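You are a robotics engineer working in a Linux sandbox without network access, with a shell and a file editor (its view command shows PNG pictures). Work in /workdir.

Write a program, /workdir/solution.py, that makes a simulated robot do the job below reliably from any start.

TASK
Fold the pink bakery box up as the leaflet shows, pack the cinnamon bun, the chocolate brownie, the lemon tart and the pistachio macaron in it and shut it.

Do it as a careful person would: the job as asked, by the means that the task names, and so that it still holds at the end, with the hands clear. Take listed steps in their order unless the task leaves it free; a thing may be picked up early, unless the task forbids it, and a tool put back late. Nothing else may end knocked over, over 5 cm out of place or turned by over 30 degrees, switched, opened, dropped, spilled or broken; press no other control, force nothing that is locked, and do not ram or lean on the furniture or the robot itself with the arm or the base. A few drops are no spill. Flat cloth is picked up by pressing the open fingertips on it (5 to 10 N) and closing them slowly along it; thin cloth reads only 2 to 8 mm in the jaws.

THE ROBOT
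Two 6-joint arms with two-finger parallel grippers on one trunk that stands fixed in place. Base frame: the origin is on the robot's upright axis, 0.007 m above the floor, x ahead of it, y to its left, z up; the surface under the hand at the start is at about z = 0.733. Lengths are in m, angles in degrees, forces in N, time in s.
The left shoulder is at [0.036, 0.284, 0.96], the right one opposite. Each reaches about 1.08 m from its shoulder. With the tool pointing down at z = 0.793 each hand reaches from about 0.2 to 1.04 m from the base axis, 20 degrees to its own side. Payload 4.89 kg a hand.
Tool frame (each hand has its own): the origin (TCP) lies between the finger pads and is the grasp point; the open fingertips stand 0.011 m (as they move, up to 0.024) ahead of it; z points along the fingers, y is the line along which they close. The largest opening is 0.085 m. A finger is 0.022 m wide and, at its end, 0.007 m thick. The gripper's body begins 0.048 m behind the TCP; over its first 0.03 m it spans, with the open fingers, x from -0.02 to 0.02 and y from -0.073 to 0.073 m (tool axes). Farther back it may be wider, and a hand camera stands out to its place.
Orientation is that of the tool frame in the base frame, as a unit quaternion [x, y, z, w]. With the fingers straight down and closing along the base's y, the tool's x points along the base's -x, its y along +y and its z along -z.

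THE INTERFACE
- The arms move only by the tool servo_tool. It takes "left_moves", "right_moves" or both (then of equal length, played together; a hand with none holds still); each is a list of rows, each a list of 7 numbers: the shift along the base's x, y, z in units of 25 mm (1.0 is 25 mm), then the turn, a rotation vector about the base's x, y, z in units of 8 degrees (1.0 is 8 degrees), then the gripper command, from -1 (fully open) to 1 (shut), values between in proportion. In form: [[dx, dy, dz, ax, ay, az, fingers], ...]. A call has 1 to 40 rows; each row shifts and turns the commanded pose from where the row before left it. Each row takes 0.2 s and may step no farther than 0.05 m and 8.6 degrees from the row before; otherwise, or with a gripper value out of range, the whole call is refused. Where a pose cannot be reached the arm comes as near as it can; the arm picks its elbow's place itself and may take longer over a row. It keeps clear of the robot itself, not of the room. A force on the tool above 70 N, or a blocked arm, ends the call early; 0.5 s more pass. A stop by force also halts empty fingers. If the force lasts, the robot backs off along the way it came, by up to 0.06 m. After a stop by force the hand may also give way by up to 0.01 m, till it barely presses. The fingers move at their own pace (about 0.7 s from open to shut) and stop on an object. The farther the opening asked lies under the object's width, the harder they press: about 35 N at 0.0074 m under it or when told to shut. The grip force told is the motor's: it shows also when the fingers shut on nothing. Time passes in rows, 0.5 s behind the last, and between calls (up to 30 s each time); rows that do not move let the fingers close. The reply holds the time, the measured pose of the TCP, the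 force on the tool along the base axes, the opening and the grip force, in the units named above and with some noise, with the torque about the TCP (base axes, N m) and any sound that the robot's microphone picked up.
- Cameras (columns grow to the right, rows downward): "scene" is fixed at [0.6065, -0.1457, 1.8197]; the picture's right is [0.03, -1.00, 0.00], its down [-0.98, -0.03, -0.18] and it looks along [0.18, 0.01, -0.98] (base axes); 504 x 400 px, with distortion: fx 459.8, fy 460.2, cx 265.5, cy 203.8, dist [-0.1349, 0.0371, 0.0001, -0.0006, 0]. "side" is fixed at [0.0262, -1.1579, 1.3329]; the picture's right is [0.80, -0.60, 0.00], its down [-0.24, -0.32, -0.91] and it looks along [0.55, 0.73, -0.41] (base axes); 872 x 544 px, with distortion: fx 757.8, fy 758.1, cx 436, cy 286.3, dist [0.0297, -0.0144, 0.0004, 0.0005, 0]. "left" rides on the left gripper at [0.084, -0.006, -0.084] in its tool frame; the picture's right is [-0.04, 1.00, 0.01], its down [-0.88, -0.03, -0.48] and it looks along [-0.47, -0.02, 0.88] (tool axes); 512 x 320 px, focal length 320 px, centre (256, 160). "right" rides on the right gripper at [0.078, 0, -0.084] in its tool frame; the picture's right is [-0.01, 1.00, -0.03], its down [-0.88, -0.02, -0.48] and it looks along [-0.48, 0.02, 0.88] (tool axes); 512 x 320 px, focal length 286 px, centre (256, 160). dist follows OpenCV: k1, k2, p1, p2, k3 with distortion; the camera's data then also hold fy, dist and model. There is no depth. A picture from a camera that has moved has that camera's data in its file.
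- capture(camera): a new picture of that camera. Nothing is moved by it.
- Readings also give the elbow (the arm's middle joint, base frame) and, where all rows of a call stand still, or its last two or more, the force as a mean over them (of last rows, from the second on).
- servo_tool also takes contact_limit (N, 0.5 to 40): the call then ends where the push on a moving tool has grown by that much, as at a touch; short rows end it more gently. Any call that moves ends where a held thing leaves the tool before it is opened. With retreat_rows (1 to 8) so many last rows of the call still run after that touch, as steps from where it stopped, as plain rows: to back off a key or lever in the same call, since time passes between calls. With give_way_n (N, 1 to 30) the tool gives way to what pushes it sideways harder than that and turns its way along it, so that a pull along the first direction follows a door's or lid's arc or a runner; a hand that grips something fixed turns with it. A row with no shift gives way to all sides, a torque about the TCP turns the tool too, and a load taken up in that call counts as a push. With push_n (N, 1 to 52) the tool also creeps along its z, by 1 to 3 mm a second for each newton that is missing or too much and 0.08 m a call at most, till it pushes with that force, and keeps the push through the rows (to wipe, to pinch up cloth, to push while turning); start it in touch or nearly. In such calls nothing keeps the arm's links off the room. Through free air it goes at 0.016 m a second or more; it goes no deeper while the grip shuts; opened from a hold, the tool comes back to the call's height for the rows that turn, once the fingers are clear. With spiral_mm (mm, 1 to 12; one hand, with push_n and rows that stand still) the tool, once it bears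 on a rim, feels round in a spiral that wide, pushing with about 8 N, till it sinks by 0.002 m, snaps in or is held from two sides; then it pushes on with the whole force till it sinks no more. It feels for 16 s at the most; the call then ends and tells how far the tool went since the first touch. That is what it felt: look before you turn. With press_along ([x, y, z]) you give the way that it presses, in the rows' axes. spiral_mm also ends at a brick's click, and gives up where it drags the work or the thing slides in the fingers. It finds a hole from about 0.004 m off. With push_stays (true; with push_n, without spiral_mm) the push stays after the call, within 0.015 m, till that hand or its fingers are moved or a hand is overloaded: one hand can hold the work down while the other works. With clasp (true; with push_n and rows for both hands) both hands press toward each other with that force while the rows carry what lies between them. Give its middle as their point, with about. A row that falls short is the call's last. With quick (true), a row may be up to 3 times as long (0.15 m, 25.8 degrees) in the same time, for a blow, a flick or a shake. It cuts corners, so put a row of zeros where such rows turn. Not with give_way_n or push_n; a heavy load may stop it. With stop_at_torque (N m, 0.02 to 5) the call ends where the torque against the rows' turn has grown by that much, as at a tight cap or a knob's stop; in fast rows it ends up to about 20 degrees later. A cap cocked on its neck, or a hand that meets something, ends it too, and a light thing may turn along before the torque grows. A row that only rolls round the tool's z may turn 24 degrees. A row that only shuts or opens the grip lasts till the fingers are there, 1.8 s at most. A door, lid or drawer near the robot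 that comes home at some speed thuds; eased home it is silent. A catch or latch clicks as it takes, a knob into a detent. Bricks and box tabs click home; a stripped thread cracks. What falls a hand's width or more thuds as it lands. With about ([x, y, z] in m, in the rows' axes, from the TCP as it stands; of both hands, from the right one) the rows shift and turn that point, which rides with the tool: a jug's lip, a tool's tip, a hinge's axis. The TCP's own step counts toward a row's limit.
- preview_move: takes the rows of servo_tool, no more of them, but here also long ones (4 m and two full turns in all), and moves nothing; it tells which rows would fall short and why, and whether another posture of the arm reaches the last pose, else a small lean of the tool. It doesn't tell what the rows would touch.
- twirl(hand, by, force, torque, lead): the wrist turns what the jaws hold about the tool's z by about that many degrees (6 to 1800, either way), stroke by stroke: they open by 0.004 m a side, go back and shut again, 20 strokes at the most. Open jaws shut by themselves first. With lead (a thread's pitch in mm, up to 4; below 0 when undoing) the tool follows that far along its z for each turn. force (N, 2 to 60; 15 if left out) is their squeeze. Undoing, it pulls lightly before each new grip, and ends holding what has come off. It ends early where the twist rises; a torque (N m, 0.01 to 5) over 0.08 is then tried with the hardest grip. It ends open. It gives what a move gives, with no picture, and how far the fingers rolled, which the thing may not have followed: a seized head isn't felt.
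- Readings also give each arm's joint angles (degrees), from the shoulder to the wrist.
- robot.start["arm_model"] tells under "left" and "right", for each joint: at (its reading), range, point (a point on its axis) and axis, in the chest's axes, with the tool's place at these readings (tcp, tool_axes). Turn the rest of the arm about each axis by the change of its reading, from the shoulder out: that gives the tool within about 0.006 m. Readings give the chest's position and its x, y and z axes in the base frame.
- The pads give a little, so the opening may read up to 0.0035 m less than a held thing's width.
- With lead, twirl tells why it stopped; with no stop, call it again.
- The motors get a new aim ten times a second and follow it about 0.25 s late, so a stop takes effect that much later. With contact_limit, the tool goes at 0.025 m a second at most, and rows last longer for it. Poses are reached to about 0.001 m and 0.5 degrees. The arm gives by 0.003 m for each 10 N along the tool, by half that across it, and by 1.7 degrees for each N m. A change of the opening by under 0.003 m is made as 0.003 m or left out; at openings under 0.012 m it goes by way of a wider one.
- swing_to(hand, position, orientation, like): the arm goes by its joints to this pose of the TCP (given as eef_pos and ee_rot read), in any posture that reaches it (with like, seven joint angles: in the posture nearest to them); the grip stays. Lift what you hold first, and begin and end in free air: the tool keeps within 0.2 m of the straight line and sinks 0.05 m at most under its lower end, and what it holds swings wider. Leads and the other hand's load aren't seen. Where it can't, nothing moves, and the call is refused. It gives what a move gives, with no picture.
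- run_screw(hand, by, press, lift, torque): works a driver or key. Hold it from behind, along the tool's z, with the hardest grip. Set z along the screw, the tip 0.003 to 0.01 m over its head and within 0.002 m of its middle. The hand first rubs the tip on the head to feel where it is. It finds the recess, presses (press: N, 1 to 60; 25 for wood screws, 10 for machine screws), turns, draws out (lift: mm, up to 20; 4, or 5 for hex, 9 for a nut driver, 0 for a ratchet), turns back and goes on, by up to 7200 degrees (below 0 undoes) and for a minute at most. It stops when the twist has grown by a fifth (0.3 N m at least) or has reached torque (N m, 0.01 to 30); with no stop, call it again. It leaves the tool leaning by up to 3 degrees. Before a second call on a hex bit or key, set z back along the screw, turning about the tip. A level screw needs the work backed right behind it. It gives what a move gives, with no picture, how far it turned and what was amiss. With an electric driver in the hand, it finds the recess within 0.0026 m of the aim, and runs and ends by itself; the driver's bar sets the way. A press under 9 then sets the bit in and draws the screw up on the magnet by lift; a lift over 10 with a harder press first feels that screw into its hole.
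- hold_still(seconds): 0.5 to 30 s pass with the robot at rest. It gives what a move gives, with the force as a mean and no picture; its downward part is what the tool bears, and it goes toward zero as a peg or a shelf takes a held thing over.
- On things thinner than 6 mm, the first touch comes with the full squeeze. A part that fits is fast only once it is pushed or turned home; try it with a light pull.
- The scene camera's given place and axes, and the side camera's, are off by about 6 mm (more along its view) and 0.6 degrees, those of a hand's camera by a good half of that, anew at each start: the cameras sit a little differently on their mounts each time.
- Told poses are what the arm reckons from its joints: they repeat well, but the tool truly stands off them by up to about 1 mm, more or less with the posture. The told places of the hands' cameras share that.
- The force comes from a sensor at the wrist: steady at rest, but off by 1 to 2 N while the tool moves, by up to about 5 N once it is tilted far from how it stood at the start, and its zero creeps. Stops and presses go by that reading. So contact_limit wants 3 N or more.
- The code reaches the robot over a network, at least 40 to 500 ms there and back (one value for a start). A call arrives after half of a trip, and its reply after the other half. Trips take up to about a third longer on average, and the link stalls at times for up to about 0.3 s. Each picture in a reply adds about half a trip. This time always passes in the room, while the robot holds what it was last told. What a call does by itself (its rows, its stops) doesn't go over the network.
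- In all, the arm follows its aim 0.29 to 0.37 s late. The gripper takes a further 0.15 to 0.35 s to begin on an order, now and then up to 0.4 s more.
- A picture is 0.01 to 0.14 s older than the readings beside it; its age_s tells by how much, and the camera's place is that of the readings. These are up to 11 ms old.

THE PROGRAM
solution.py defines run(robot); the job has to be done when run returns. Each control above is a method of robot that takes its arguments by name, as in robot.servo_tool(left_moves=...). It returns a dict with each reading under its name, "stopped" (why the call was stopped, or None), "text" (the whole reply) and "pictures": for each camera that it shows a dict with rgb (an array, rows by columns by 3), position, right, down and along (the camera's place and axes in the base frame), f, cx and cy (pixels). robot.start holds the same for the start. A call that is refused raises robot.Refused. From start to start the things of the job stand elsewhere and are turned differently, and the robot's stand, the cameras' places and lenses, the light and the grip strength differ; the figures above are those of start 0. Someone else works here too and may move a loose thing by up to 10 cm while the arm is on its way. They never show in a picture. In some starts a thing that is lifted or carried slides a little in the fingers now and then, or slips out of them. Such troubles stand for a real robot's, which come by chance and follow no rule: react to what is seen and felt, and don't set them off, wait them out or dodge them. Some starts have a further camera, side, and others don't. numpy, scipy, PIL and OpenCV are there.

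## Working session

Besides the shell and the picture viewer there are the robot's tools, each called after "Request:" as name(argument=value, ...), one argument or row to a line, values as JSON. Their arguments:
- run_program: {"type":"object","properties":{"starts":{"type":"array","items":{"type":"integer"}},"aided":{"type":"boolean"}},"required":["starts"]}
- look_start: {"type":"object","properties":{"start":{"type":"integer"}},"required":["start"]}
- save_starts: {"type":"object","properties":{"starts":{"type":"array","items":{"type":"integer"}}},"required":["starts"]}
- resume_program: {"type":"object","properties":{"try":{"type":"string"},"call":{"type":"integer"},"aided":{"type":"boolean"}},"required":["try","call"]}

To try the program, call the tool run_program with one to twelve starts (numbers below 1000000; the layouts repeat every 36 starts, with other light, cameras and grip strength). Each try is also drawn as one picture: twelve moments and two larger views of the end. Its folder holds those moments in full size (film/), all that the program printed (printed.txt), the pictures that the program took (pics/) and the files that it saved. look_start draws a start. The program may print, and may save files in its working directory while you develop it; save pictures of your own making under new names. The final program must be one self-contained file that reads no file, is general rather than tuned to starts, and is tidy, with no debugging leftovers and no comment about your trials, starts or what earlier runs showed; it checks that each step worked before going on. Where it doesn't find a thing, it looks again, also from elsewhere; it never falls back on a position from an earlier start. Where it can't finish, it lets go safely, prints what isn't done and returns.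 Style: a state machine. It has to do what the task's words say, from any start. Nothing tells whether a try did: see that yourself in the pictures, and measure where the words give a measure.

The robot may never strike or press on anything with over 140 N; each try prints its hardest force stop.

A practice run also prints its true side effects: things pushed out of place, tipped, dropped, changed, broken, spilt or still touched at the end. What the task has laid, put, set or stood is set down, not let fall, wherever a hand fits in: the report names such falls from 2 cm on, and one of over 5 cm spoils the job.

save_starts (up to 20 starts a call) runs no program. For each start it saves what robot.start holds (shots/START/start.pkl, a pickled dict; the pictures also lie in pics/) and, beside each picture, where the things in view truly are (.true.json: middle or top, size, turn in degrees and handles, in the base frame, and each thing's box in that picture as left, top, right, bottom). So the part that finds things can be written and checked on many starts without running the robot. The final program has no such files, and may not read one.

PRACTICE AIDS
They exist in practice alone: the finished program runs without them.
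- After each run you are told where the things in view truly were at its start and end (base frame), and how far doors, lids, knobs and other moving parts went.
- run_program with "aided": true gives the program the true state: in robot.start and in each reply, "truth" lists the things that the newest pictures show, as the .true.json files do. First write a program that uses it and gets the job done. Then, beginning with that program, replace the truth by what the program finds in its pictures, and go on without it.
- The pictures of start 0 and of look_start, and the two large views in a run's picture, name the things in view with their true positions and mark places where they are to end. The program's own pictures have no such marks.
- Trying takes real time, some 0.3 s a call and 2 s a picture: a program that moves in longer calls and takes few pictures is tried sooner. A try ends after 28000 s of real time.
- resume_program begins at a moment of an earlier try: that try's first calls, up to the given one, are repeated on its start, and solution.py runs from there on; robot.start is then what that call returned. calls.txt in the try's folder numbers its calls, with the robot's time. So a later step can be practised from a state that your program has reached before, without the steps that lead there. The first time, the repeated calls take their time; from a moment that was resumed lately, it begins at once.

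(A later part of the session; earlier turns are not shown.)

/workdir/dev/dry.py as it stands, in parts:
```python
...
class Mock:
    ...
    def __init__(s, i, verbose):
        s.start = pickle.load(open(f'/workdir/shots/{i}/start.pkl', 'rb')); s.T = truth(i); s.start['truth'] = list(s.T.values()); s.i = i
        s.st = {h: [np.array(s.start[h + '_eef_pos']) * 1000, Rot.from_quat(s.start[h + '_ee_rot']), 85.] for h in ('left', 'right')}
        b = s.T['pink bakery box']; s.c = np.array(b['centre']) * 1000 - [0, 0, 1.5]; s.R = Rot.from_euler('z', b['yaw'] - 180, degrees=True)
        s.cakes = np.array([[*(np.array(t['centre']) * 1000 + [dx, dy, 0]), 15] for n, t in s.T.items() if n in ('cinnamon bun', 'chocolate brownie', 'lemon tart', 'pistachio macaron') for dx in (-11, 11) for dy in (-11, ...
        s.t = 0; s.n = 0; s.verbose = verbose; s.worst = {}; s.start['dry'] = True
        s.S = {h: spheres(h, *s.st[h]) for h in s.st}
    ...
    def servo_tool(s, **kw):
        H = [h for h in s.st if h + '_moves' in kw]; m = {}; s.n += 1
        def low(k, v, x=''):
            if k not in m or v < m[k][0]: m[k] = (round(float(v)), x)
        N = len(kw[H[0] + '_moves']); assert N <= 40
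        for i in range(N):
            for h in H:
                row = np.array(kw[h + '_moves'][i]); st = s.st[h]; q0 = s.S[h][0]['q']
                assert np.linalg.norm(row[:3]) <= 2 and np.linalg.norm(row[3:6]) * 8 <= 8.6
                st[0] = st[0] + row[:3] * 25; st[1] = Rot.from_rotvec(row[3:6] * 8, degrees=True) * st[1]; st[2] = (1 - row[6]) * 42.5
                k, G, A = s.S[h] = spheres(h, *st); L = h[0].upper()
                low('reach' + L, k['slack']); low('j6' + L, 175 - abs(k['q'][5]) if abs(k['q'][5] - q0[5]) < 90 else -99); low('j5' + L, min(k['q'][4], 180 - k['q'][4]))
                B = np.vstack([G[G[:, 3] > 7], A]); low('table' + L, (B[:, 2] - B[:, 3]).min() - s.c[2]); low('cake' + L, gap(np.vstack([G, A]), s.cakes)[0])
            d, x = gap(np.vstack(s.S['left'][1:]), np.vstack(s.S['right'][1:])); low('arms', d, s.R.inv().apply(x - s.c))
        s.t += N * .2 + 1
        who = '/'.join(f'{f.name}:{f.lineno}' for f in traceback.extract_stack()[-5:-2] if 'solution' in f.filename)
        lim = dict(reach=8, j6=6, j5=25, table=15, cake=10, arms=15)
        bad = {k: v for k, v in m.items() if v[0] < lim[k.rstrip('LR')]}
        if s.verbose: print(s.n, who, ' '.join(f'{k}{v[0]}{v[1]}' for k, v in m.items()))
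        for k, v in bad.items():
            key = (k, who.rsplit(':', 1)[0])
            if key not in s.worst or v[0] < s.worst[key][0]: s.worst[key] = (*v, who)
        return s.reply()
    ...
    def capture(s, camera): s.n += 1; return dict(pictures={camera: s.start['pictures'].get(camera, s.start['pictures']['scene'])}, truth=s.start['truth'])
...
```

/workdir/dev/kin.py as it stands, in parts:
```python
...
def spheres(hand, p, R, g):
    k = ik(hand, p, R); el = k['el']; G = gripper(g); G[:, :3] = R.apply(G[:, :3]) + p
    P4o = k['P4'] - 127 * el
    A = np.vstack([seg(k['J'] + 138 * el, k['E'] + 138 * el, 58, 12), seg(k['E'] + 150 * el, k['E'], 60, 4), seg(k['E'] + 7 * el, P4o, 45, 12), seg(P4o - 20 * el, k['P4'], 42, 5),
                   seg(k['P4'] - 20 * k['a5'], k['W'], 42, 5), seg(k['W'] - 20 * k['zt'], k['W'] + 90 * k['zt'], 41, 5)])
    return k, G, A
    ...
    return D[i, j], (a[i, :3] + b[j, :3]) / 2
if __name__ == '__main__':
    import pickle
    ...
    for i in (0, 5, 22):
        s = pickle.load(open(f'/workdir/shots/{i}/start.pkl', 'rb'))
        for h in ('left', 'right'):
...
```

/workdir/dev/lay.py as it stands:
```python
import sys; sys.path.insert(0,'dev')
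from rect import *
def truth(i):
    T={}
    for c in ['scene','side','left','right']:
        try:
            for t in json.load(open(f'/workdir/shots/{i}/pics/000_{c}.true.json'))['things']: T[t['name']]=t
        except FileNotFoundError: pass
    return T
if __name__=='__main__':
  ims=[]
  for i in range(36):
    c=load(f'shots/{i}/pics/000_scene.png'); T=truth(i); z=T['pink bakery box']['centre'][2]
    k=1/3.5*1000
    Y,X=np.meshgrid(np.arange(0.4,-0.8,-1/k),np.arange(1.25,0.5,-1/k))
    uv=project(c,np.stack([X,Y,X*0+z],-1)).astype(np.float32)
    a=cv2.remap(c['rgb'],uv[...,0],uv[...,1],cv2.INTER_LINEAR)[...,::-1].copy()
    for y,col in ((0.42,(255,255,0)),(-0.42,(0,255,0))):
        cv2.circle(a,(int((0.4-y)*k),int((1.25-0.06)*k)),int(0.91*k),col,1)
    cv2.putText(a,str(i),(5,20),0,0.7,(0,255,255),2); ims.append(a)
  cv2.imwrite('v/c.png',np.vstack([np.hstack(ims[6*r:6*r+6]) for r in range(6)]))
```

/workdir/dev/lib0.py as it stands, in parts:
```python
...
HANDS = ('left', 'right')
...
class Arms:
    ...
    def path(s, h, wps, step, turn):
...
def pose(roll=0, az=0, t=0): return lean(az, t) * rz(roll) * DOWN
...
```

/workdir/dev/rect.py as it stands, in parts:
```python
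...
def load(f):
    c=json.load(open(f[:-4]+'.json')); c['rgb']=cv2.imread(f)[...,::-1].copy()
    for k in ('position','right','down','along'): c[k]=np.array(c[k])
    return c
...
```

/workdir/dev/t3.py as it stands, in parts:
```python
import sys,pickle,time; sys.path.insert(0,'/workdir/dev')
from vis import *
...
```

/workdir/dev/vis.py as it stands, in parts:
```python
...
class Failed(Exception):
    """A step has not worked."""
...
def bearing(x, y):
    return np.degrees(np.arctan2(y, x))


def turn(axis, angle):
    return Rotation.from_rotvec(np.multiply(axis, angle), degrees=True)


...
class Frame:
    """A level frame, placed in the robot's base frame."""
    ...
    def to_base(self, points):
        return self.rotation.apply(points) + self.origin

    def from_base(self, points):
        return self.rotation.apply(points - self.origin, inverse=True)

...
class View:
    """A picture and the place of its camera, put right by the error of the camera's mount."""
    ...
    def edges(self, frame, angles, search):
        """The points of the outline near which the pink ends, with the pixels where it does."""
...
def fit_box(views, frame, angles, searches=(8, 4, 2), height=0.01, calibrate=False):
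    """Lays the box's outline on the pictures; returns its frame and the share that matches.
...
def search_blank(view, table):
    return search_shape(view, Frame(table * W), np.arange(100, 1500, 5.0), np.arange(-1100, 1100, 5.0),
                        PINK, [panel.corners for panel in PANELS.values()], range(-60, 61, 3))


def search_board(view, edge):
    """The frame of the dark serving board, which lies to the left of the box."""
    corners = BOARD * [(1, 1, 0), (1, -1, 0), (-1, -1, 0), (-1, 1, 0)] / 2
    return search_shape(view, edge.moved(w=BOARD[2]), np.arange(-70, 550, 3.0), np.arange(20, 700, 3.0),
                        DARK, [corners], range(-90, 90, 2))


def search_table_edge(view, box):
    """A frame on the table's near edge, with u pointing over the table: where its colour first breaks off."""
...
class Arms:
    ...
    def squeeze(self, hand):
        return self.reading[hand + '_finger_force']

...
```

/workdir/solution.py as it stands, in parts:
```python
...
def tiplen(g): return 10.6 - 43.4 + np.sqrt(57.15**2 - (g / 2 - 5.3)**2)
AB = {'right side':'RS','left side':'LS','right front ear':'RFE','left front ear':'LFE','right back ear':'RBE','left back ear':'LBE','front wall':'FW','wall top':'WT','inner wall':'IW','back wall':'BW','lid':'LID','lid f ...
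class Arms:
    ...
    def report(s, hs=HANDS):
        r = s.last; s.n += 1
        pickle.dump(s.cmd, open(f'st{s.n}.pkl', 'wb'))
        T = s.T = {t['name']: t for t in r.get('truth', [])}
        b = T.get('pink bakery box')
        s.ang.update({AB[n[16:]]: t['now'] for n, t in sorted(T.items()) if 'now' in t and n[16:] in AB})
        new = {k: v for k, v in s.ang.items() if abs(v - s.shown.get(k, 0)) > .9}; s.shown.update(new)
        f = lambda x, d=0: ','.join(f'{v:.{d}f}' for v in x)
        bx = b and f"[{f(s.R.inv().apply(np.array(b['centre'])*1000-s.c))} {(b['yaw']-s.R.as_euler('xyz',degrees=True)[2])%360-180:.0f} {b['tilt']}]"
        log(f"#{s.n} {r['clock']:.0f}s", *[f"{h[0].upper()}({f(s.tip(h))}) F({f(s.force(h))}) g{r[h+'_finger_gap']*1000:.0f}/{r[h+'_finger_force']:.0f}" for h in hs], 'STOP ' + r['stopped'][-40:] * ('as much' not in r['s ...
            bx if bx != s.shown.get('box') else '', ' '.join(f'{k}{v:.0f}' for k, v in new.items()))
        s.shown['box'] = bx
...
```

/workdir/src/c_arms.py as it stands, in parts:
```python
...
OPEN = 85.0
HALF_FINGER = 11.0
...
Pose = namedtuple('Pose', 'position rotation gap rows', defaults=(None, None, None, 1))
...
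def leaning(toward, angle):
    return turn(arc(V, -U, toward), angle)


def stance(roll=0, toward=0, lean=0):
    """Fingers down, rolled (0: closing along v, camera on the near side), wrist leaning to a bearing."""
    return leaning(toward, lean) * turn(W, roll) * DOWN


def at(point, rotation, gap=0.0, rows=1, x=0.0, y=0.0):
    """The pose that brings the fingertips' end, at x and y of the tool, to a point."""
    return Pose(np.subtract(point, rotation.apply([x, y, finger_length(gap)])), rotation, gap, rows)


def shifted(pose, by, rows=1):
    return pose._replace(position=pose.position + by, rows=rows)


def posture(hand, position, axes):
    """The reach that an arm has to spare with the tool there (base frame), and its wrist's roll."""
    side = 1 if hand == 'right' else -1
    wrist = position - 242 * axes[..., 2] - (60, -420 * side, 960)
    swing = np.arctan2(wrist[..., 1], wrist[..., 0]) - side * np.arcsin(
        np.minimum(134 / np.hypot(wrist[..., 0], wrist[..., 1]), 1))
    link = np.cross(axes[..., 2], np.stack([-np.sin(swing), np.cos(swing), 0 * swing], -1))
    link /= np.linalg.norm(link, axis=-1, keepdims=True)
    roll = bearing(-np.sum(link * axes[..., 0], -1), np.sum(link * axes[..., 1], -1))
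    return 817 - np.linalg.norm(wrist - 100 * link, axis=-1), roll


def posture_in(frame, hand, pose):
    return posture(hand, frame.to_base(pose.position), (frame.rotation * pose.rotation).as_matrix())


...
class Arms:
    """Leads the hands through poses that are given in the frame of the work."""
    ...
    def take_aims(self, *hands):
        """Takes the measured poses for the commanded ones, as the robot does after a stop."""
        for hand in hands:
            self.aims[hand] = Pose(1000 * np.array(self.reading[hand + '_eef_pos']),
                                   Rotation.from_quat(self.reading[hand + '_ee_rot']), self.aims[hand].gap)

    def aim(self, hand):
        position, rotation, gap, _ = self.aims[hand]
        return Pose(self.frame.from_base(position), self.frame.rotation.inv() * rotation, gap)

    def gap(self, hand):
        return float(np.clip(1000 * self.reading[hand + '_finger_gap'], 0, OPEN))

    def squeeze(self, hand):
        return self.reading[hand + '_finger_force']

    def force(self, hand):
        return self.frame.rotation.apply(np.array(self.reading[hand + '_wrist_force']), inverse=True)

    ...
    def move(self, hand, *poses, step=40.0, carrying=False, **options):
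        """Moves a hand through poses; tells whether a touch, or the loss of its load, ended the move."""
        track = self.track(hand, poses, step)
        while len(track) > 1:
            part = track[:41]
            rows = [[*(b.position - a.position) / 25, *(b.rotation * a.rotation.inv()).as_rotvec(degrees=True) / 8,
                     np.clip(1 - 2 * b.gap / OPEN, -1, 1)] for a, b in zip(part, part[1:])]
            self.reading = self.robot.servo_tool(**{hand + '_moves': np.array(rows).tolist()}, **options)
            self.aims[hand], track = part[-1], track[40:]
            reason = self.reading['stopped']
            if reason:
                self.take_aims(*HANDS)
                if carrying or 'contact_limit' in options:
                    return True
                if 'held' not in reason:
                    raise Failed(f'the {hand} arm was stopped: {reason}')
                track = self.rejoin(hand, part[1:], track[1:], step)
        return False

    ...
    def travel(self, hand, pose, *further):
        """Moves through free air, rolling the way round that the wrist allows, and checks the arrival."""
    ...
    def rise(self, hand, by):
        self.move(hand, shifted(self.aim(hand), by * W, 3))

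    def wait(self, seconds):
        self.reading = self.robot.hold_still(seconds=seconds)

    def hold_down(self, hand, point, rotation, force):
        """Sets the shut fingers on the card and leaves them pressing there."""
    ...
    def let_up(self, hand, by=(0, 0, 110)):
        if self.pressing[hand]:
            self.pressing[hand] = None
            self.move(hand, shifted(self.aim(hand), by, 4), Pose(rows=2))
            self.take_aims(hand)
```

```bash
cd /workdir/src; python3 - <<'E'
s=open('c_arms.py').read()
s=s.replace("return 817 - np.linalg.norm(wrist - 100 * link, axis=-1), roll","return 817 - np.sqrt(np.sum((wrist - 100 * link) ** 2, -1) - 134 ** 2), roll")
s=s.replace("if 'held' not in reason:","if 'force' in reason or 'block' in reason:")
open('c_arms.py','w').write(s)
E
cat > d_plan.py <<'E'
# ------------------------------------------------------- poses at the box

BACK_HINGE = np.array([0, -91.5, CARD / 2])
LID_HINGE = BACK_HINGE + 53.1 * W
FRONT_FOOT = 93.0 * V
HOLDING = stance(-90, 120, 25)
BESIDE = stance(0, 135, 20)
PRYING = stance(90, -90, 24)
PINCHING = stance(0, 180, 26)
ROLLING = leaning(90, 8) * stance(0, 180, 28)
PINCH = at((0, 88, 16), PINCHING, 5, 3)


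def lid_axes(angle):
    """The directions along the lid and out of its inner face when it is raised by this angle."""
    return arc(-V, W, angle), arc(W, V, angle)


def behind_lid(angle, radius, rows=1):
    """The shut fingers against the outside of the raised lid."""
    lean = np.interp(angle, (50, 90), (50, 28))
    return at(BACK_HINGE + radius * lid_axes(angle)[0] - CARD / 2 * lid_axes(angle)[1],
              stance(90, -90, lean), rows=rows, x=-HALF_FINGER)


def on_lid(angle, radius, rows=2):
    """The shut fingers on the lid when it is bent by this angle over the upright back wall."""
    out, inward = lid_axes(90 + angle)
    return at(LID_HINGE + radius * out - CARD / 2 * inward + 2 * W, stance(90, -90, 30), rows=rows,
              x=np.interp(angle, (50, 70), (-HALF_FINGER, HALF_FINGER)))


def on_flap(slope, bend, rows=2, off=0.0):
    """The shut fingers on the flap, with the lid at this slope and the flap bent by this angle."""
    point = (LID_HINGE + 173.4 * arc(V, W, slope) + 27 * arc(V, W, slope - bend)
             + (CARD / 2 + off) * arc(V, W, slope - bend + 90))
    return at(point, stance(-90, 110, 30), rows=rows, x=-HALF_FINGER)


def astride_rim(side, raised, bend, twist, gap, rows=1, off=0.0):
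    """The jaws round the rim of a wing (side 0: the flap) that is bent by one angle, turned by another."""
    up, inward = lid_axes(raised)
    if side:
        hinge, out, end, width, slant = BACK_HINGE + 184 * up + 82 * side * U, side * U, up, 46, 15
    else:
        hinge, out, end, width, slant = BACK_HINGE + 226.5 * up, up, -U, 47, 85
    flat, across = arc(out, inward, twist), arc(out, inward, twist + 90)
    z, x = -arc(end, flat, slant), arc(flat, -end, slant)
    rim = hinge + width * arc(out, inward, bend) + CARD / 2 * arc(out, inward, bend - 90)
    point = rim - 15 * flat + HALF_FINGER * x + (gap / 2 - off) * across
    x = x if side else -x
    return at(point, Rotation.from_matrix(np.c_[x, np.cross(z, x), z]), gap, rows)


def on_wing(side, bend, rows=1):
    """The shut fingers against a wing of the lid, which lies flat."""
    out = side * U
    point = (82 * out - 235 * V + CARD / 2 * W + 37 * arc(out, W, bend) + CARD / 2 * arc(out, W, bend - 90)
             + np.interp(bend, (30, 90, 135), (26, 13, 7)) * out)
    return at(point, stance(90, -90, 15), rows=rows, x=HALF_FINGER)


def tipped(angle):
    """The pinch on the front wall when the tray is tipped onto its front edge."""
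    rotation = turn(U, -angle)
    return Pose(FRONT_FOOT + rotation.apply(PINCH.position - FRONT_FOOT), rotation * PINCH.rotation)


def board_gap(board, place, front):
    """How far the box's front, at this distance from its middle, keeps from the board."""
    rim = np.linspace((-95, front, 0), (95, front, 0), 12)
    outside = abs(board.from_base(place.to_base(rim))[:, :2]) - BOARD[:2] / 2
    return np.linalg.norm(np.maximum(outside, 0), axis=1).min()


def spare_reach(place, poses):
    return min(posture_in(place, hand, pose)[0] for hand, pose in poses)


def place_for_blank(edge, board, box):
    """Where both arms reach the flat blank best; its near side lies well on or well over the table's edge."""
    farthest = [('left', at((0, 47, 58), ROLLING)), ('left', at((3, 78, 100), HOLDING)),
                ('right', at((128, 120, 90), stance(90, 180, 10))),
                ('right', at((115, 45, 90), leaning(0, 3.5) * PRYING, OPEN))]
    here, options = edge.from_base(box.origin)[1], []
    for inset in (160, 118, 110):
        for shift in range(-200, 101, 5):
            place = edge.moved(inset, here + shift)
            gap = board_gap(board, place, 204)
            if gap > 30:
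                merit = min(spare_reach(place, farthest), 25) + inset / 8 + min(gap, 60) / 10 - abs(shift) / 40
                options.append((merit, place))
    return max(options, key=lambda option: option[0])[1]


def place_for_tray(edge, board, box):
    """Where the lid's wings are in the right arm's reach and the tray is handy for packing."""
    farthest = [('left', PINCH), ('right', astride_rim(FAR, 32, 0, 45, 60, off=40)),
                ('right', astride_rim(FAR, 68, 0, 45, 60, off=40)), ('right', shifted(on_wing(FAR, 20), 90 * W))]
    packing = [(hand, at((0, 0, 60), stance())) for hand in HANDS]
    here, options = edge.from_base(box.origin)[1], []
    for inset in range(120, 201, 20):
        for shift in range(-40, 121, 20):
            for yaw in range(0, -26, -5):
                place = edge.moved(inset, here + shift, 0, yaw)
                wing = edge.from_base(place.to_base([-82, -235, 0]))[0]
                if board_gap(board, place, 95) > 80:
                    merit = (min(spare_reach(place, farthest), 25) + min(spare_reach(place, packing), 10) / 10
                             + min(wing, 20) / 5 + inset / 40 + yaw / 10 - abs(shift) / 100)
                    options.append((merit, place))
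    return max(options, key=lambda option: option[0])[1]


E
cat > f_job.py <<'E'
# ----------------------------------------------------------------- the job

class Job:
    """The states of the job. Each does one step, checks it and raises Failed if it has not worked."""

    def __init__(self, robot):
        self.robot, self.arms = robot, Arms(robot)
        self.mounts = {camera: np.zeros(6) for camera in ('scene', 'side') + HANDS}
        self.angles, self.pinching = {}, False
        self.edge = self.board = None

    @property
    def box(self):
        return self.arms.frame

    # ---- looking

    def look(self, camera):
        return View(camera, self.robot.capture(camera=camera)['pictures'][camera], self.mounts)

    def look_from(self, hand, point, rotation, gap=OPEN):
        self.arms.travel(hand, at(point, rotation, gap))
        return self.look(hand)

    def locate(self, views, **options):
        """Takes the box's place from these pictures; tells how far it was from the expected one."""
        frame, share = fit_box(views, self.box, self.angles, **options)
        if share < 0.35:
            raise Failed('the box is not seen as expected')
        moved = np.linalg.norm(self.box.from_base(frame.origin)) + 3 * abs(frame.yaw - self.box.yaw)
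        self.arms.frame = frame
        return moved

    def expect(self, hand, folds):
        self.angles.update(folds)
        self.look(hand), self.look('scene')

    def park(self, *hands):
        """Takes hands up and back, out of the scene camera's way."""
        for hand in hands:
            self.arms.rise(hand, max(170 - self.arms.aim(hand).position[2], 0))
            place = self.box.from_base(np.array([400, 330 if hand == 'left' else -520, 1020]))
            self.arms.travel(hand, Pose(place, stance(-self.box.yaw), OPEN))

    # ---- the flat blank

    def find_blank(self):
        self.park(*HANDS)
        view = self.look('scene')
        self.arms.frame = search_blank(view, 738.0)
        self.locate([view], height=5)
        self.edge = search_table_edge(view, self.box)
        self.board = search_board(view, self.edge)
        self.overview = view

    def place_blank(self):
        """Feels the table's height and slides the blank to where both arms can work on it."""
        arms, rotation = self.arms, stance(0, 180, 6)
        views = [self.overview, self.look_from('right', (-60, -90, 210), stance(70, 200, 10)),
                 self.look_from('right', (-40, -75, 150), rotation)]
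        self.locate(views, searches=(24, 10, 4, 2), height=15, calibrate=True)
        arms.move('right', at((-40, -75, 20), rotation, 0, 5))
        if not arms.move('right', at((-40, -75, -15), rotation), step=2, contact_limit=3):
            raise Failed('the hand did not meet the blank')
        self.arms.frame = self.box.moved(w=arms.tip('right', x=HALF_FINGER)[2] - CARD)
        self.locate(views, searches=(4, 2), height=1, calibrate=True)
        self.edge = search_table_edge(self.overview, self.box)
        self.board = search_board(self.overview, self.edge)
        place, press = place_for_blank(self.edge, self.board, self.box), shifted(arms.aim('right'), -7 * W, 3)
        there = self.carried(press, place)
        arms.move('right', press, shifted(press, -25 * V, 3), shifted(there, -25 * V, 12), there._replace(rows=4),
                  shifted(there, 15 * W, 3), step=15)
        self.arms.frame = place
        arms.rise('right', 80)
        views = [self.look_from('right', (-40, -75, 170), rotation),
                 self.look_from('right', (-40, -160, 170), PRYING)]
        self.locate(views, searches=(24, 10, 4, 2))
        views += [self.look_from('left', (-70, 130, 170), PINCHING),
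                  self.look_from('left', (-20, 110, 170), HOLDING)]
        self.locate(views, searches=(10, 4, 2), height=0.5, calibrate=True)
        if np.linalg.norm(place.from_base(self.box.origin)) > 8 or abs(place.yaw - self.box.yaw) > 3:
            raise Failed('the blank has not come to its place')

    def carried(self, pose, place):
        """Where a hand that holds the box stands once the box is at another place."""
        return Pose(self.box.from_base(place.to_base(pose.position)), turn(W, place.yaw - self.box.yaw) * pose.rotation)

    # ---- sides and ears

    def pry(self, hand, pad, width, lifts, push, bow=0.0):
        """Works a flat panel's edge up by the friction of one pad; returns the table's height as felt."""
        arms = self.arms

        def felt():
            offset = arms.aim(hand).position - pad(0, 0).position
            return offset @ (pad(1, 0).position - pad(0, 0).position), offset[2]

        outward = pad(1, 0).position - pad(0, 0).position
        arms.move(hand, pad(width - 15, 14, 4))
        if not arms.move(hand, pad(width - 15, -6), step=1.5, contact_limit=3):
            raise Failed('the finger did not meet the card')
        table = felt()[1] - CARD
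        arms.move(hand, pad(width - 15, table + 8), pad(width + 8, table + 8, 2))
        unloaded = arms.force(hand)
        for lift in lifts:
            arms.move(hand, pad(width + 8, table + 3, 2), pad(width + 6, table - 0.5, 2),
                      pad(width + 3, table - 0.5, 2))
            if not arms.move(hand, pad(width - 9, table - 0.5), step=1.5, contact_limit=5):
                raise Failed("the finger did not meet the card's edge")
            depth, more = felt()[0], 3.0
            for _ in range(5):
                depth -= more
                arms.move(hand, pad(depth, table - 0.5, 2))
                more = min(2.5, 0.28 * (push - (arms.force(hand) - unloaded) @ outward))
                if more < 0.6:
                    break
            angles = np.linspace(3, lift, lift // 5 + 1)
            radii = width - np.minimum(angles / 10, bow)
            arms.move(hand, *[pad(depth - width + r * cos(a), table + r * sin(a)) for a, r in zip(angles, radii)],
                      Pose(rows=4))
            arms.move(hand, pad(width + 8, table + 0.88 * width * sin(lift), 3))
        return table

    def raise_side(self, side):
        """Pries a side up and holds it far over, so that it stays nearly upright when it springs back."""
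        arms, width, rotation = self.arms, 53.5, leaning(90 - 90 * side, 3.5) * PRYING

        def pad(out, w, rows=1, v=45):
            return at((side * (86.5 + out), v, w), rotation, OPEN, rows, y=-side * OPEN / 2)

        def over(angle):
            return pad(41.5 * cos(angle) + 1.5 * sin(angle), table + 1.5 + 41.5 * sin(angle) - 1.5 * cos(angle), v=-5)

        arms.hold_down('left', (3, 78, 6), HOLDING, 40)
        arms.travel('right', pad(width - 15, 90, v=-30))
        table = self.pry('right', pad, width, (20, 40), 14)
        arms.move('right', pad(width + 6, table + 2, 3, -5), Pose(),
                  *[pad(width * cos(a) - 1, table + width * sin(a) - 12, v=-5) for a in np.linspace(16, 90, 13)])
        arms.move('right', *[over(a) for a in (100, 110, 120, 130, 139)])
        arms.wait(30)
        arms.move('right', *[over(a) for a in (115, 90, 60)], pad(25, 90, 2, -5))
        self.expect('right', {('side', side): 80})

    def turn_ear(self, side, end):
        """Sweeps an ear round until it nearly lies on its side wall; it springs back to a right angle."""
        arms = self.arms
        if end == BACK:
            hand, rotation = 'right', stance(90)
            arms.hold_down('left', (3, 78, 6), HOLDING, 40)
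        elif side == FAR:
            hand, rotation = 'right', stance(90, 180, 10)
            arms.hold_down('left', (-60, 185, 5), BESIDE, 30)
        else:
            hand, rotation = 'left', BESIDE
            arms.hold_down('right', (0, -48, 5), stance(90, -90, 18), 35)
            arms.let_up('left')

        def behind(angle, w=19):
            tip = np.interp(angle, (20, 110), (46, 40)) * arc(V, -U, angle) + 14 * arc(U, V, angle) + (91, 88, w)
            return at(tip * (side, end, 1), rotation)

        arms.travel(hand, behind(-32, 90))
        arms.move(hand, behind(-32), step=30)
        arms.move(hand, *[behind(a) for a in np.linspace(-15, 158, 13)], Pose(rows=8))
        arms.move(hand, *[behind(a) for a in (130, 105, 80, 65)], behind(65, 90))
        self.expect(hand, {('ear', side, end): 85})
        if end == FRONT:
            self.square_side(hand, side, 0 if side == FAR else 70, rotation)

    def square_side(self, hand, side, v, rotation):
        """Pushes a side upright until its ears stand on the base."""
        self.arms.move(hand, at((125 * side, v, 90), rotation), at((125 * side, v, 42), rotation, rows=3))
        met = self.arms.move(hand, at((88 * side, v, 42), rotation), step=3, contact_limit=5)
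        self.arms.move(hand, at((122 * side, v, 42), rotation, rows=6), at((122 * side, v, 95), rotation, rows=2))
        if not met:
            raise Failed('a side is not standing')

    # ---- the front wall

    def raise_front(self):
        """Pries the front wall's long strip up so far that a finger gets under it."""
        arms, width, rotation = self.arms, 110.5, leaning(90, 3.5) * stance(0, 180, 12)

        def pad(out, w, rows=1):
            return at((0, 91.5 + out, w), rotation, OPEN, rows, y=OPEN / 2)

        arms.hold_down('right', (0, -48, 5), stance(90, -90, 18), 35)
        arms.travel('left', pad(width - 15, 90))
        table = self.pry('left', pad, width, (33, 55), 10, bow=3)
        arms.move('left', pad(width + 6, table + 2, 3), pad(width - 4, table + 2, 2), *[
            at((0, 89.5 + width * cos(a), table + width * sin(a) - np.interp(a, (18, 80), (27, 17))),
               leaning(90, 3.5) * stance(0, 180, np.interp(a, (30, 70), (12, 28))), OPEN, y=OPEN / 2)
            for a in np.linspace(18, 80, 11)])
        arms.move('left', at((0, 152, 85), PINCHING, OPEN, 3, y=OPEN / 2), at((0, 204, 60), PINCHING, OPEN, 3, y=OPEN / 2),
                  at((0, 165, 130), ROLLING, OPEN, 3))
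        self.expect('left', {'front': 33, 'top': 6})

    def roll_front(self):
        """Rolls the front wall over the ears while the right hand keeps the sides upright by the back ears."""
        arms, astride = self.arms, stance(90, -90, 10)

        def finger(*points):
            return [at((0, v, w), ROLLING) for v, w in points]

        def outer(v, w, gap=OPEN, lean=0.0, rows=1):
            return at((0, v, w), leaning(90, lean) * PINCHING, gap, rows, y=gap / 2)

        arms.let_up('right')
        arms.travel('right', at((0, -92, 100), astride, 80))
        arms.move('right', *[at((0, -92, w), astride, gap, 4) for w, gap in ((60, 80), (54, 72), (49, 62), (38, 62))])
        arms.move('left', at((0, 222, 130), ROLLING, 0, 4), Pose(rows=3), at((0, 222, 48), ROLLING, 0, 4))
        arms.move('left', *finger((191, 49), (177, 64), (161, 77), (144, 88), (126, 97), (106, 104)))
        arms.move('left', *finger((92, 103), (76, 99), (65, 92), (56, 83), (50, 71), (47, 58), (47, 49), (50, 41),
                                  (54, 35), (59, 30), (62, 28)), step=5)
        arms.wait(8)
        arms.move('left', *finger((50, 41), (48, 58), (60, 85), (90, 125)), step=12)
        arms.move('left', outer(145, 115, rows=4), Pose(rows=2), outer(145, 30, lean=10, rows=4))
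        arms.move('left', *[outer(93 + 53 * cos(a), 53 * sin(a) - 10, lean=10 + 0.45 * (a - 45))
                            for a in (45, 55, 65, 75, 85, 90)])
        arms.move('left', outer(93, 43, 53, 30, 5), Pose(rows=2))
        for bend, w in ((90, 40), (105, 34), (120, 28), (135, 23), (150, 19), (165, 17), (180, 16)):
            span = 39 * arc(W, -V, bend) + CARD / 2 * arc(V, W, bend) + (0, -8.5, 54.6 - w)
            arms.move('left', outer(93, w, np.linalg.norm(span), bearing(-span[1], span[2]) * (bend < 180), 3))
        arms.move('left', PINCH, Pose(rows=3))
        self.pinching = True
        self.lock_front()

    def lock_front(self):
        """Presses the rolled wall down until its tabs click into their slots."""
        arms, rotation = self.arms, stance(90, -90, 35)
        arms.move('right', shifted(arms.aim('right'), 70 * W, 5))
        arms.move('right', at((40, -20, 110), rotation, 0, 5),
                  *[at((64, v, w), rotation, rows=3) for v, w in ((25, 85), (94.5, 85), (94.5, 64))])
        clicked = False
        for _ in range(10):
            arms.move('right', shifted(arms.aim('right'), -3.5 * W, 2))
            clicked = 'click' in arms.reading['text']
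            if clicked or arms.force('right')[2] > 52:
                break
        arms.move('right', at((64, 94.5, 85), rotation, rows=3), at((64, 25, 90), rotation, rows=3),
                  at((20, -40, 140), rotation))
        if not clicked:
            raise Failed("the front wall's tabs have not clicked in")
        self.expect('right', {'front': 90, 'top': 81, 'inner': 99, ('side', NEAR): 90, ('side', FAR): 90,
                              ('ear', NEAR, FRONT): 90, ('ear', FAR, FRONT): 90})

    # ---- back wall and lid

    def place_tray(self):
        arms = self.arms
        arms.travel('right', at((0, -260, 200), stance(90, -90, 20)))
        place = place_for_tray(self.edge, self.board, self.box)
        arms.move('left', Pose(gap=1, rows=3), self.carried(tipped(0), place)._replace(rows=10), step=12)
        arms.frame = place
        self.locate([self.look_from('right', (0, -260, 170), stance(90, -90, 10)), self.look('scene')])

    def raise_back(self, radius):
        """Tips the tray so that a finger gets under the lid, and raises lid and back wall with it."""
        arms, under = self.arms, behind_lid(17, radius + 6, 4)
        arms.travel('right', at((0, -radius - 190, 170), under.rotation))
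        arms.move('left', *[tipped(a) for a in np.linspace(0, 26, 9)])
        arms.move('right', shifted(under, -70 * V, 4), under)
        arms.move('left', *[tipped(a) for a in np.linspace(23, 0, 8)])
        arms.move('right', *[behind_lid(a, radius + np.interp(a, (17, 50), (6, 0))) for a in np.linspace(25, 105, 14)])
        arms.wait(8)
        arms.move('right', *[behind_lid(a, radius) for a in range(95, 30, -10)], behind_lid(30, radius + 70),
                  behind_lid(55, 330))
        self.expect('right', {'back': 35, 'lid': 8})

    def bend_rim(self, side):
        """Twists a wing, or the flap, to a right angle between the jaws; it springs half way back."""
        arms = self.arms
        arms.move('left', shifted(tipped(0), -8 * W, 3))
        arms.travel('right', astride_rim(side, 68, 0, 45, 60, off=40),
                    *[astride_rim(side, a, 0, 45, 60, off=40) for a in np.linspace(62, 32, 7)])
        arms.move('right', astride_rim(side, 32, 0, 45, 20, 5))
        arms.move('right', *[astride_rim(side, 32, *way, 2) for way in ((15, 52, 15), (30, 60, 12), (50, 70, 9), (70, 82, 6))])
        arms.move('right', *[astride_rim(side, 32, a, a + 8, 6) for a in (80, 87, 94, 100)])
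        arms.move('right', *[astride_rim(side, 32, *way, 2) for way in ((90, 102, 14), (75, 94, 24), (60, 86, 34), (45, 80, 44))])
        arms.move('right', *[astride_rim(side, a, 45, 80, 44) for a in np.linspace(37, 68, 5)])
        self.expect('right', {('wing', side) if side else 'flap': 46})

    def lay_lid_flat(self):
        def on_inside(angle, rows=1):
            up, inward = lid_axes(angle)
            return at(BACK_HINGE + 165 * up + CARD / 2 * inward, stance(0, 90, min(angle, 15)), rows=rows, y=-7)

        self.arms.rise('right', 30)
        self.arms.travel('right', shifted(on_inside(55), 110 * W), on_inside(55, 4),
                         *[on_inside(a) for a in np.linspace(50, 0, 11)], Pose(rows=10))
        self.arms.rise('right', 90)
        self.expect('right', {'back': 0, 'lid': 3})

    def crease_wing(self, side):
        """Presses a wing down onto the flat lid; it springs back to just past a right angle."""
        arms = self.arms
        arms.move('left', shifted(tipped(0), -8 * W, 3))
        arms.travel('right', shifted(on_wing(side, 20), 90 * W), on_wing(side, 20, 4))
        arms.move('right', *[on_wing(side, a, 3) for a in (35, 50, 65, 80, 95, 110, 125, 140, 152, 162, 171)])
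        arms.wait(10)
        arms.move('right', *[on_wing(side, a) for a in range(160, 60, -15)], shifted(on_wing(side, 70), 70 * W, 3))
        self.expect('right', {('wing', side): 97})

    def release_tray(self):
        if self.pinching:
            self.pinching = False
            self.arms.move('left', tipped(0), Pose(gap=30, rows=3), Pose(rows=3), shifted(tipped(0), 90 * W, 4))

    def pack(self):
        self.release_tray()

    # ---- shutting

    def shut_lid(self):
        """Brings the lid over, tucks its flap in behind the front wall and presses it home."""
        arms, holding = self.arms, stance(-90, 100, 45)

        def backstop(v, w, rows):
            return at((0, v, w), stance(90, -90, 30), rows=rows, x=-HALF_FINGER)

        self.locate([self.look_from('left', (0, 110, 170), holding), self.look('scene')])
        arms.hold_down('left', (0, 81, 65), holding, 12)
        arms.travel('right', behind_lid(55, 330), behind_lid(35, 300), behind_lid(22, 270), behind_lid(22, 203, 3))
        arms.move('right', *[behind_lid(a, 203) for a in np.linspace(29, 90, 9)])
        arms.move('right', *[on_lid(a, np.interp(a, (50, 70), (150, 128))) for a in (10, 20, 30, 40, 50, 58, 64)])
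        arms.let_up('left', (0, 12, 16))
        arms.move('left', at((0, 150, 85), holding, rows=3), at((0, 150, 150), on_flap(26, 47).rotation, rows=3),
                  on_flap(26, 47, 3, 25), on_flap(26, 50, 3), on_flap(25, 56))
        arms.move('right', shifted(arms.aim('right'), (0, -15, 25), 2), backstop(-105, 90, 4), backstop(-100, 46, 3),
                  backstop(-94, 46, 2))
        for slope, bend in ((24, 65), (23, 80), (22, 92), (20, 103), (16, 104), (13, 102), (11, 98)):
            arms.move('left', on_flap(slope, bend))
        arms.move('right', backstop(-102, 46, 2), backstop(-102, 90, 2), on_lid(70, 110, 4), on_lid(78, 110, 3))
        arms.move('left', shifted(arms.aim('left'), (0, 40, 15), 3), shifted(arms.aim('left'), (0, 50, 70), 2))
        for angle in (82, 86, 90, 91.5):
            arms.move('right', on_lid(angle, 110))
            if arms.force('right')[2] > 20:
                break
        arms.wait(10)
        arms.move('right', shifted(on_lid(90, 110), 90 * W, 4))
        self.expect('left', {'back': 88, 'lid': 93, 'flap': 87})
        self.park(*HANDS)
        self.expect('left', {})

    def run(self):
        steps = [(self.find_blank,), (self.place_blank,), (self.raise_side, NEAR), (self.raise_side, FAR),
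                 (self.turn_ear, FAR, BACK), (self.turn_ear, NEAR, BACK), (self.turn_ear, FAR, FRONT),
                 (self.turn_ear, NEAR, FRONT), (self.raise_front,), (self.roll_front,), (self.place_tray,),
                 (self.raise_back, 245), (self.bend_rim, NEAR), (self.bend_rim, FAR), (self.bend_rim, 0),
                 (self.lay_lid_flat,), (self.crease_wing, NEAR), (self.crease_wing, FAR), (self.raise_back, 203),
                 (self.pack,), (self.shut_lid,)]
        for step, *arguments in steps:
            self.enter(step, *arguments)

    def enter(self, step, *arguments):
        step(*arguments)


def run(robot):
    Job(robot).run()
E
cat > ../dev/dry2.py <<'E'
"""dry run on a kinematic mock"""
import sys, pickle, os, glob, traceback, types
sys.path.insert(0, '/workdir/dev')
import kin
from kin import np, Rot, spheres, gap
from lay import truth
from multiprocessing import Pool
np.set_printoptions(precision=0, suppress=True, linewidth=200)
open('/tmp/solution_dry.py','w').write(''.join(open(f).read() for f in sorted(glob.glob('/workdir/src/[a-z]_*.py')))); sys.path.insert(0,'/tmp')
import solution_dry as S
E=pickle.load(open('/workdir/dev/edges.pkl','rb'))
CAKES=('cinnamon bun', 'chocolate brownie', 'lemon tart', 'pistachio macaron')
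class Mock:
    class Refused(Exception): pass
    def __init__(s, i, verbose):
        s.start = pickle.load(open(f'/workdir/shots/{i}/start.pkl', 'rb')); s.T = truth(i); s.i = i
        s.st = {h: [np.array(s.start[h + '_eef_pos']) * 1000, Rot.from_quat(s.start[h + '_ee_rot']), 85.] for h in ('left', 'right')}
        s.cakes = np.array([[*(np.array(t['centre']) * 1000 + [dx, dy, 0]), 14] for n, t in s.T.items() if n in CAKES for dx in (-9, 9) for dy in (-9, 9)])
        s.t = 0; s.n = 0; s.verbose = verbose; s.worst = {}; s.state=''; s.notes=[]
        s.S = {h: spheres(h, *s.st[h]) for h in s.st}
    def reply(s, stopped=None):
        r = dict(s.start); r.update(clock=round(s.t, 1), text='click', stopped=stopped)
        for h, (p, R, g) in s.st.items(): r.update({h + '_eef_pos': p / 1000, h + '_ee_rot': R.as_quat(), h + '_finger_gap': g / 1000, h+'_wrist_force':[0,0,s.push], h+'_finger_force':2.5})
        return r
    def servo_tool(s, **kw):
        H = [h for h in s.st if h + '_moves' in kw]; m = {}; s.n += 1; box=s.job.box; s.push=kw.get('push_n',0)
        def low(k, v, x=''):
            if k not in m or v < m[k][0]: m[k] = (round(float(v)), x)
        N = len(kw[H[0] + '_moves']); assert N <= 40
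        if 'contact_limit' in kw: N=N//2
        for i in range(N):
            for h in H:
                row = np.array(kw[h + '_moves'][i]); st = s.st[h]; q0 = s.S[h][0]['q']
                assert np.linalg.norm(row[:3]) <= 2 and np.linalg.norm(row[3:6]) * 8 <= 8.6
                st[0] = st[0] + row[:3] * 25; st[1] = Rot.from_rotvec(row[3:6] * 8, degrees=True) * st[1]; st[2] = (1 - row[6]) * 42.5
                k, G, A = s.S[h] = spheres(h, *st); L = h[0].upper()
                low('reach' + L, k['slack']); low('j6' + L, 175 - abs(k['q'][5]) if abs(k['q'][5] - q0[5]) < 90 else -99); low('j5' + L, min(k['q'][4], 180 - k['q'][4]))
                B = np.vstack([G[G[:, 3] > 7], A]); low('table' + L, (B[:, 2] - B[:, 3]).min() - E[s.i][0][0][2])
                if s.state[:4] not in ('pack','shut'): low('cake' + L, gap(np.vstack([G, A]), s.cakes)[0])
            d, x = gap(np.vstack(s.S['left'][1:]), np.vstack(s.S['right'][1:])); low('arms', d, box.from_base(x))
        s.t += N * .2 + 1
        who = s.state+':'+'/'.join(f'{f.lineno}' for f in traceback.extract_stack() if 'solution' in f.filename and f.name not in ('run','move','travel','enter','rise'))
        lim = dict(reach=8, j6=6, j5=25, table=15, cake=8, arms=15)
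        if s.verbose: print(s.n, who, ' '.join(f'{k}{v[0]}{v[1]}' for k, v in m.items()))
        for k, v in m.items():
            key = (k, s.state)
            if v[0] < lim[k.rstrip('LR')] and (key not in s.worst or v[0] < s.worst[key][0]): s.worst[key] = (*v, who)
        return s.reply('touch' if 'contact_limit' in kw else None)
    def hold_still(s, seconds): s.t += seconds + .5; s.n += 1; return s.reply()
def one(i):
    r = Mock(i, '-v' in sys.argv); b,e,B=[S.Frame(*x) for x in E[i]]
    S.search_blank=lambda *a: b; S.search_table_edge=lambda *a: e; S.search_board=lambda *a: B
    class J(S.Job):
        def look(s,c): return None
        def locate(s,*a,**k): return 0
        def expect(s,h,folds): s.angles.update(folds)
        def enter(s,step,*a):
            r.state=step.__name__+''.join(f'{x:+d}' for x in a); out=step(*a)
            if 'place' in r.state: r.notes.append(f'{e.from_base(s.box.origin)[:2]}{s.box.yaw-e.yaw:.0f}')
            return out
    exec(open('/workdir/dev/dryhook.py').read(),globals()|locals())
    r.job=J(r); r.job.run()
    return i,r.n,r.t,r.notes,r.worst
if __name__ == '__main__':
    R=Pool(os.cpu_count()).map(one,[int(a) for a in sys.argv[1:] if a[0]!='-'] or range(36)); agg={}
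    print('calls',R[0][1],'time',round(R[0][2]))
    if '-n' in sys.argv: print('; '.join(f'{i}: '+' '.join(n) for i,_,_,n,_ in R))
    for i,_,_,_,w in R:
        for k,v in w.items(): agg.setdefault(k,[]).append((v[0],i,v[1],v[2]))
    for k,L in agg.items():
        L.sort(key=lambda x:x[:2]); print(k[0],L[0][3],L[0][2],f'n={len(L)}',' '.join(f'{i}:{v}' for v,i,_,_ in L[:8]))
E
touch ../dev/dryhook.py; nproc; cd ..; time python3 dev/dry2.py -n
```

```text
2
calls 234 time 654
0: [160.   0.]0 [180.  80.]0; 1: [160.   0.]0 [140.  80.]0; 2: [160. -30.]0 [160.  10.]-15; 3: [160. -45.]0 [120.  35.]-5; 4: [160.  -0.]0 [140.   0.]0; 5: [160.  -0.]0 [140. 100.]0; 6: [160. -25.]0 [140. -25.]0; 7: [160. -20.]0 [160.  60.]0; 8: [160. -35.]0 [160.   5.]0; 9: [110.  15.]0 [140.  95.]-15; 10: [160. -20.]0 [140.  60.]0; 11: [160. -30.]0 [160.  30.]-15; 12: [160. -40.]0 [160.  20.]-15; 13: [118. -45.]0 [180.  15.]-25; 14: [160. -10.]0 [180.  30.]0; 15: [160. -30.]0 [120.  50.]0; 16: [160. -40.]0 [140.  20.]0; 17: [160.   0.]0 [200.  40.]-5; 18: [110.  -5.]0 [160.  35.]-25; 19: [160. -40.]0 [160.  20.]-15; 20: [118. -30.]0 [120.  50.]-5; 21: [160. -45.]0 [120.  35.]-5; 22: [110.   0.]0 [120.  80.]0; 23: [118.  10.]0 [120.  70.]-5; 24: [110. -25.]0 [120.  35.]0; 25: [118. -15.]0 [120.  45.]-15; 26: [160.  -0.]0 [160.  20.]-15; 27: [160.   0.]0 [120. 100.]0; 28: [118. -45.]0 [160.  55.]-25; 29: [160. -10.]0 [180.  10.]-15; 30: [160. -95.]0 [120.  25.]-10; 31: [118.   0.]0 [180.  60.]-25; 32: [160.   0.]0 [120. 100.]-5; 33: [118.  -0.]0 [180.  80.]-25; 34: [160. -35.]0 [120.  45.]0; 35: [160. -35.]0 [120.  25.]-5
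reachL raise_front:727/657  n=7 24:-12 22:-7 23:-7 34:-6 9:-3 32:-2 20:-1
reachR bend_rim+0:818  n=2 28:-3 13:-2
reachR lay_lid_flat:826  n=3 13:-11 28:-11 18:0
real	0m30.492s
user	0m54.566s
sys	0m0.390s
```

```bash
cd /workdir/src; python3 - <<'E'
s=open('f_job.py').read()
s=s.replace("leaning(90, 3.5) * stance(0, 180, 12)","leaning(90, 3.5) * stance(0, 180, 20)").replace("(30, 70), (12, 28)","(30, 70), (20, 28)")
s=s.replace("for a in np.linspace(37, 68, 5)])","for a in np.linspace(37, 68 if side else 56, 5)])")
s=s.replace("stance(0, 90, min(angle, 15)), rows=rows, y=-7)","leaning(180, 10) * stance(0, 90, min(angle, 15)),\n                      rows=rows, x=HALF_FINGER, y=-7)")
open('f_job.py','w').write(s)
E
cat > ../dev/hook.py <<'E'


# ======================= development only
import pickle, time, traceback
np.set_printoptions(precision=1, suppress=True, linewidth=200)
AB = {'right side':'RS','left side':'LS','right front ear':'RFE','left front ear':'LFE','right back ear':'RBE','left back ear':'LBE','front wall':'FW','wall top':'WT','inner wall':'IW','back wall':'BW','lid':'LID','lid flap':'FLAP','right lid wing':'RW','left lid wing':'LW'}
def log(*a, both=False):
    for n in ('log.txt', 'sum.txt')[:1 + both]:
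        with open(n, 'a') as f: print(*a, file=f)
fm = lambda x, d=0: ','.join(f'{v:.{d}f}' for v in np.round(x, d) + 0.0)
class Proxy:
    def __init__(s, robot):
        s.robot, s.start, s.Refused = robot, robot.start, robot.Refused
        s.n = 0; s.ang = {}; s.shown = {}; s.T = {}; s.job = None; s.clock = 0; s.note(robot.start)
    def note(s, r):
        s.T.update({t['name']: t for t in r.get('truth', [])}); s.clock = r.get('clock', s.clock)
        s.ang.update({AB[n[16:]]: t['now'] for n, t in s.T.items() if 'now' in t and n[16:] in AB})
    def err(s):
        b = s.T.get('pink bakery box'); f = s.job.box
        return f"[{fm(f.from_base(np.array(b['centre']) * 1000) - [0, 0, 1.5])} {(b['yaw'] - f.yaw) % 360 - 180:.0f} {b['tilt']}]".replace('-0 ', '0 ') if b else ''
    def news(s, shown):
        new = {k: v for k, v in s.ang.items() if abs(v - shown.get(k, 0)) > (1.4 if shown is s.shown else 2.4)}; shown.update(new); e = s.err()
        out = (e if e != shown.get('box') else '') + ' ' + ' '.join(f'{k}{v:.0f}' for k, v in new.items()); shown['box'] = e
        for n, t in s.T.items():
            if 'box' not in n and 'centre' in t:
                c = np.array(t['centre']) * 1000
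                if np.linalg.norm(c - shown.setdefault(n, c)) > 2.5: out += f" {n.split()[-1]}({fm(s.job.box.from_base(c))})" + (f"t{t['tilt']}" if t.get('tilt') else ''); shown[n] = c
        return out
    def call(s, name, kw):
        r = getattr(s.robot, name)(**kw); s.n += 1; s.note(r); A = s.job.arms; out = f'#{s.n} {s.clock:.0f}s '
        if name == 'capture':
            c = kw['camera']; out += c
            pickle.dump(dict(camera=c, picture=r['pictures'][c], T=s.T, ang=s.ang, state=s.state, box=(s.job.box.origin, s.job.box.yaw), angles=s.job.angles, mounts=s.job.mounts, reading={k: v for k, v in A.reading.items() if k[:4] in ('left', 'righ')}), open(f'v{s.n:03d}_{c}.pkl', 'wb'))
        else:
            old, A.reading = A.reading, r
            for h in HANDS:
                if h + '_moves' in kw: out += f"{h[0].upper()}({fm(A.tip(h))}) F({fm(A.force(h))}) g{A.gap(h):.0f}/{A.squeeze(h):.0f} "
            A.reading = old
            if r['stopped']: out += 'STOP '
            if r['stopped'] and 'contact_limit' not in kw: log('   stop:', r['stopped'], both=True)
            out += ' '.join(l for l in r['text'].split('\n') if 'heard' in l)
        log(out, s.news(s.shown)); return r
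    def servo_tool(s, **kw): return s.call('servo_tool', kw)
    def hold_still(s, **kw): return s.call('hold_still', kw)
    def capture(s, **kw): return s.call('capture', kw)
def plain(x):
    if isinstance(x, Frame): return ('#F', x.origin, x.yaw)
    if isinstance(x, View): return ('#V', x.camera, x.picture)
    if isinstance(x, tuple) and hasattr(x, '_fields'): return ('#N', type(x).__name__, [plain(y) for y in x])
    if isinstance(x, dict): return {k: plain(v) for k, v in x.items()}
    if isinstance(x, list): return [plain(v) for v in x]
    return x
def rich(x, mounts):
    if isinstance(x, tuple) and len(x) == 3 and isinstance(x[0], str) and x[0][0] == '#':
        return Frame(*x[1:]) if x[0] == '#F' else View(x[1], x[2], mounts) if x[0] == '#V' else globals()[x[1]](*[rich(y, mounts) for y in x[2]])
    if isinstance(x, dict): return {k: rich(v, mounts) for k, v in x.items()}
    if isinstance(x, list): return [rich(v, mounts) for v in x]
    return x
class Halt(BaseException): pass
class DevJob(Job):
    def __init__(s, robot):
        P = Proxy(robot); super().__init__(P); P.job = s; s._k = 0; s._skip = 0; s._sum = {}
        if RESUME:
            d = pickle.load(open(f'/workdir/runs/{RESUME[0]}/st{RESUME[1]}.pkl', 'rb')); P.n = RESUME[1]; P.ang = d['ang']; P.T = {**d['T'], **P.T}
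            s.mounts.update(d['job'].pop('mounts')); s.__dict__.update(rich(d['job'], s.mounts)); s.arms.__dict__.update(rich(d['arms'], s.mounts)); s._skip = RESUME[2] if len(RESUME) > 2 else d['k']; P.news(s._sum); P.news(P.shown)
    def locate(s, views, **o):
        m = super().locate(views, **o); log(f'   locate {m:.1f} share {fit_box(views, s.box, s.angles, searches=(2,))[1]:.2f}', s.robot.err(), *([f'{c[0]}({fm(v, 1)})' for c, v in s.mounts.items() if v.any()] if o.get('calibrate') else [])); return m
    def enter(s, step, *a):
        s._k += 1; P = s.robot; P.state = step.__name__ + ''.join(f'{x:+d}' if isinstance(x, int) else ' ' + str(x) for x in a); n = P.n
        if s._k < s._skip: return
        pickle.dump(dict(k=s._k, ang=P.ang, T=P.T, job=plain({k: v for k, v in s.__dict__.items() if k not in ('robot', 'arms') and k[0] != '_'}), arms=plain({k: v for k, v in s.arms.__dict__.items() if k not in ('robot', 'reading')})), open(f'st{n}.pkl', 'wb'))
        if P.state == UNTIL: raise Halt()
        log('==', P.state)
        try: return super().enter(step, *a)
        except Failed as e: log('   FAILED', e, both=True); raise
        finally:
            log(f'{P.state}#{n}', P.news(s._sum), both=True); s.after(P.state, P.ang)
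    def after(s, state, ang): pass
RESUME = None; UNTIL = None
def run(robot):
    try: DevJob(robot).run()
    except (Halt, Failed): pass
    except Exception: log(traceback.format_exc(), both=True)
E
cat > ../dev/b.sh <<'E'
#!/bin/bash
# b.sh [extra python]: development build
cd /workdir; cat src/[a-z]_*.py dev/hook.py dev/extra.py > solution.py; echo "$1" >> solution.py; python3 -c "import ast;ast.parse(open('/workdir/solution.py').read())"
E
cat > ../dev/sm.sh <<'E'
#!/bin/bash
cd /workdir; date; N=${1:-$(ls runs | tail -1 | cut -d_ -f1)}; for D in $(ls -dv runs/${N}_*); do echo "--- ${D#runs/}: $(sed 's/  */ /g; s/ $//' $D/sum.txt | tr '\n' '|')"; done
E
cat > ../dev/extra.py <<'E'
def _after(s, state, ang):
    need = {'raise_side-1': ('RS', 60), 'raise_side+1': ('LS', 60), 'raise_front': ('FW', 18), 'raise_back+245': ('BW', 20), 'crease_wing+1': ('LW', 70)}.get(state)
    if need and ang.get(need[0], 99) < need[1]: raise Halt()
DevJob.after = _after
def _pack(s):
    s.release_tray(); s.park('left'); s.look('scene'); A = s.arms; yaw = s.board.yaw - s.box.yaw
    for u, w in ((-60, 200), (-110, 120), (30, 120)):
        p = s.box.from_base(s.board.to_base([u, 0, w])); az = bearing(*(s.box.from_base(np.array([60, 420, 0])) - p)[:2])
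        for t in (0, 10, 20, 30, 40):
            if posture_in(s.box, 'left', at(p, stance(az - 180, az, t), 85))[0] > 10: break
        s.look_from('left', p, stance(az - 180, az, t))
_pack.__name__ = 'pack'; DevJob.pack = _pack
E
chmod +x ../dev/*.sh; cd ..; python3 dev/dry2.py; dev/b.sh
```

```text
calls 234 time 654
```

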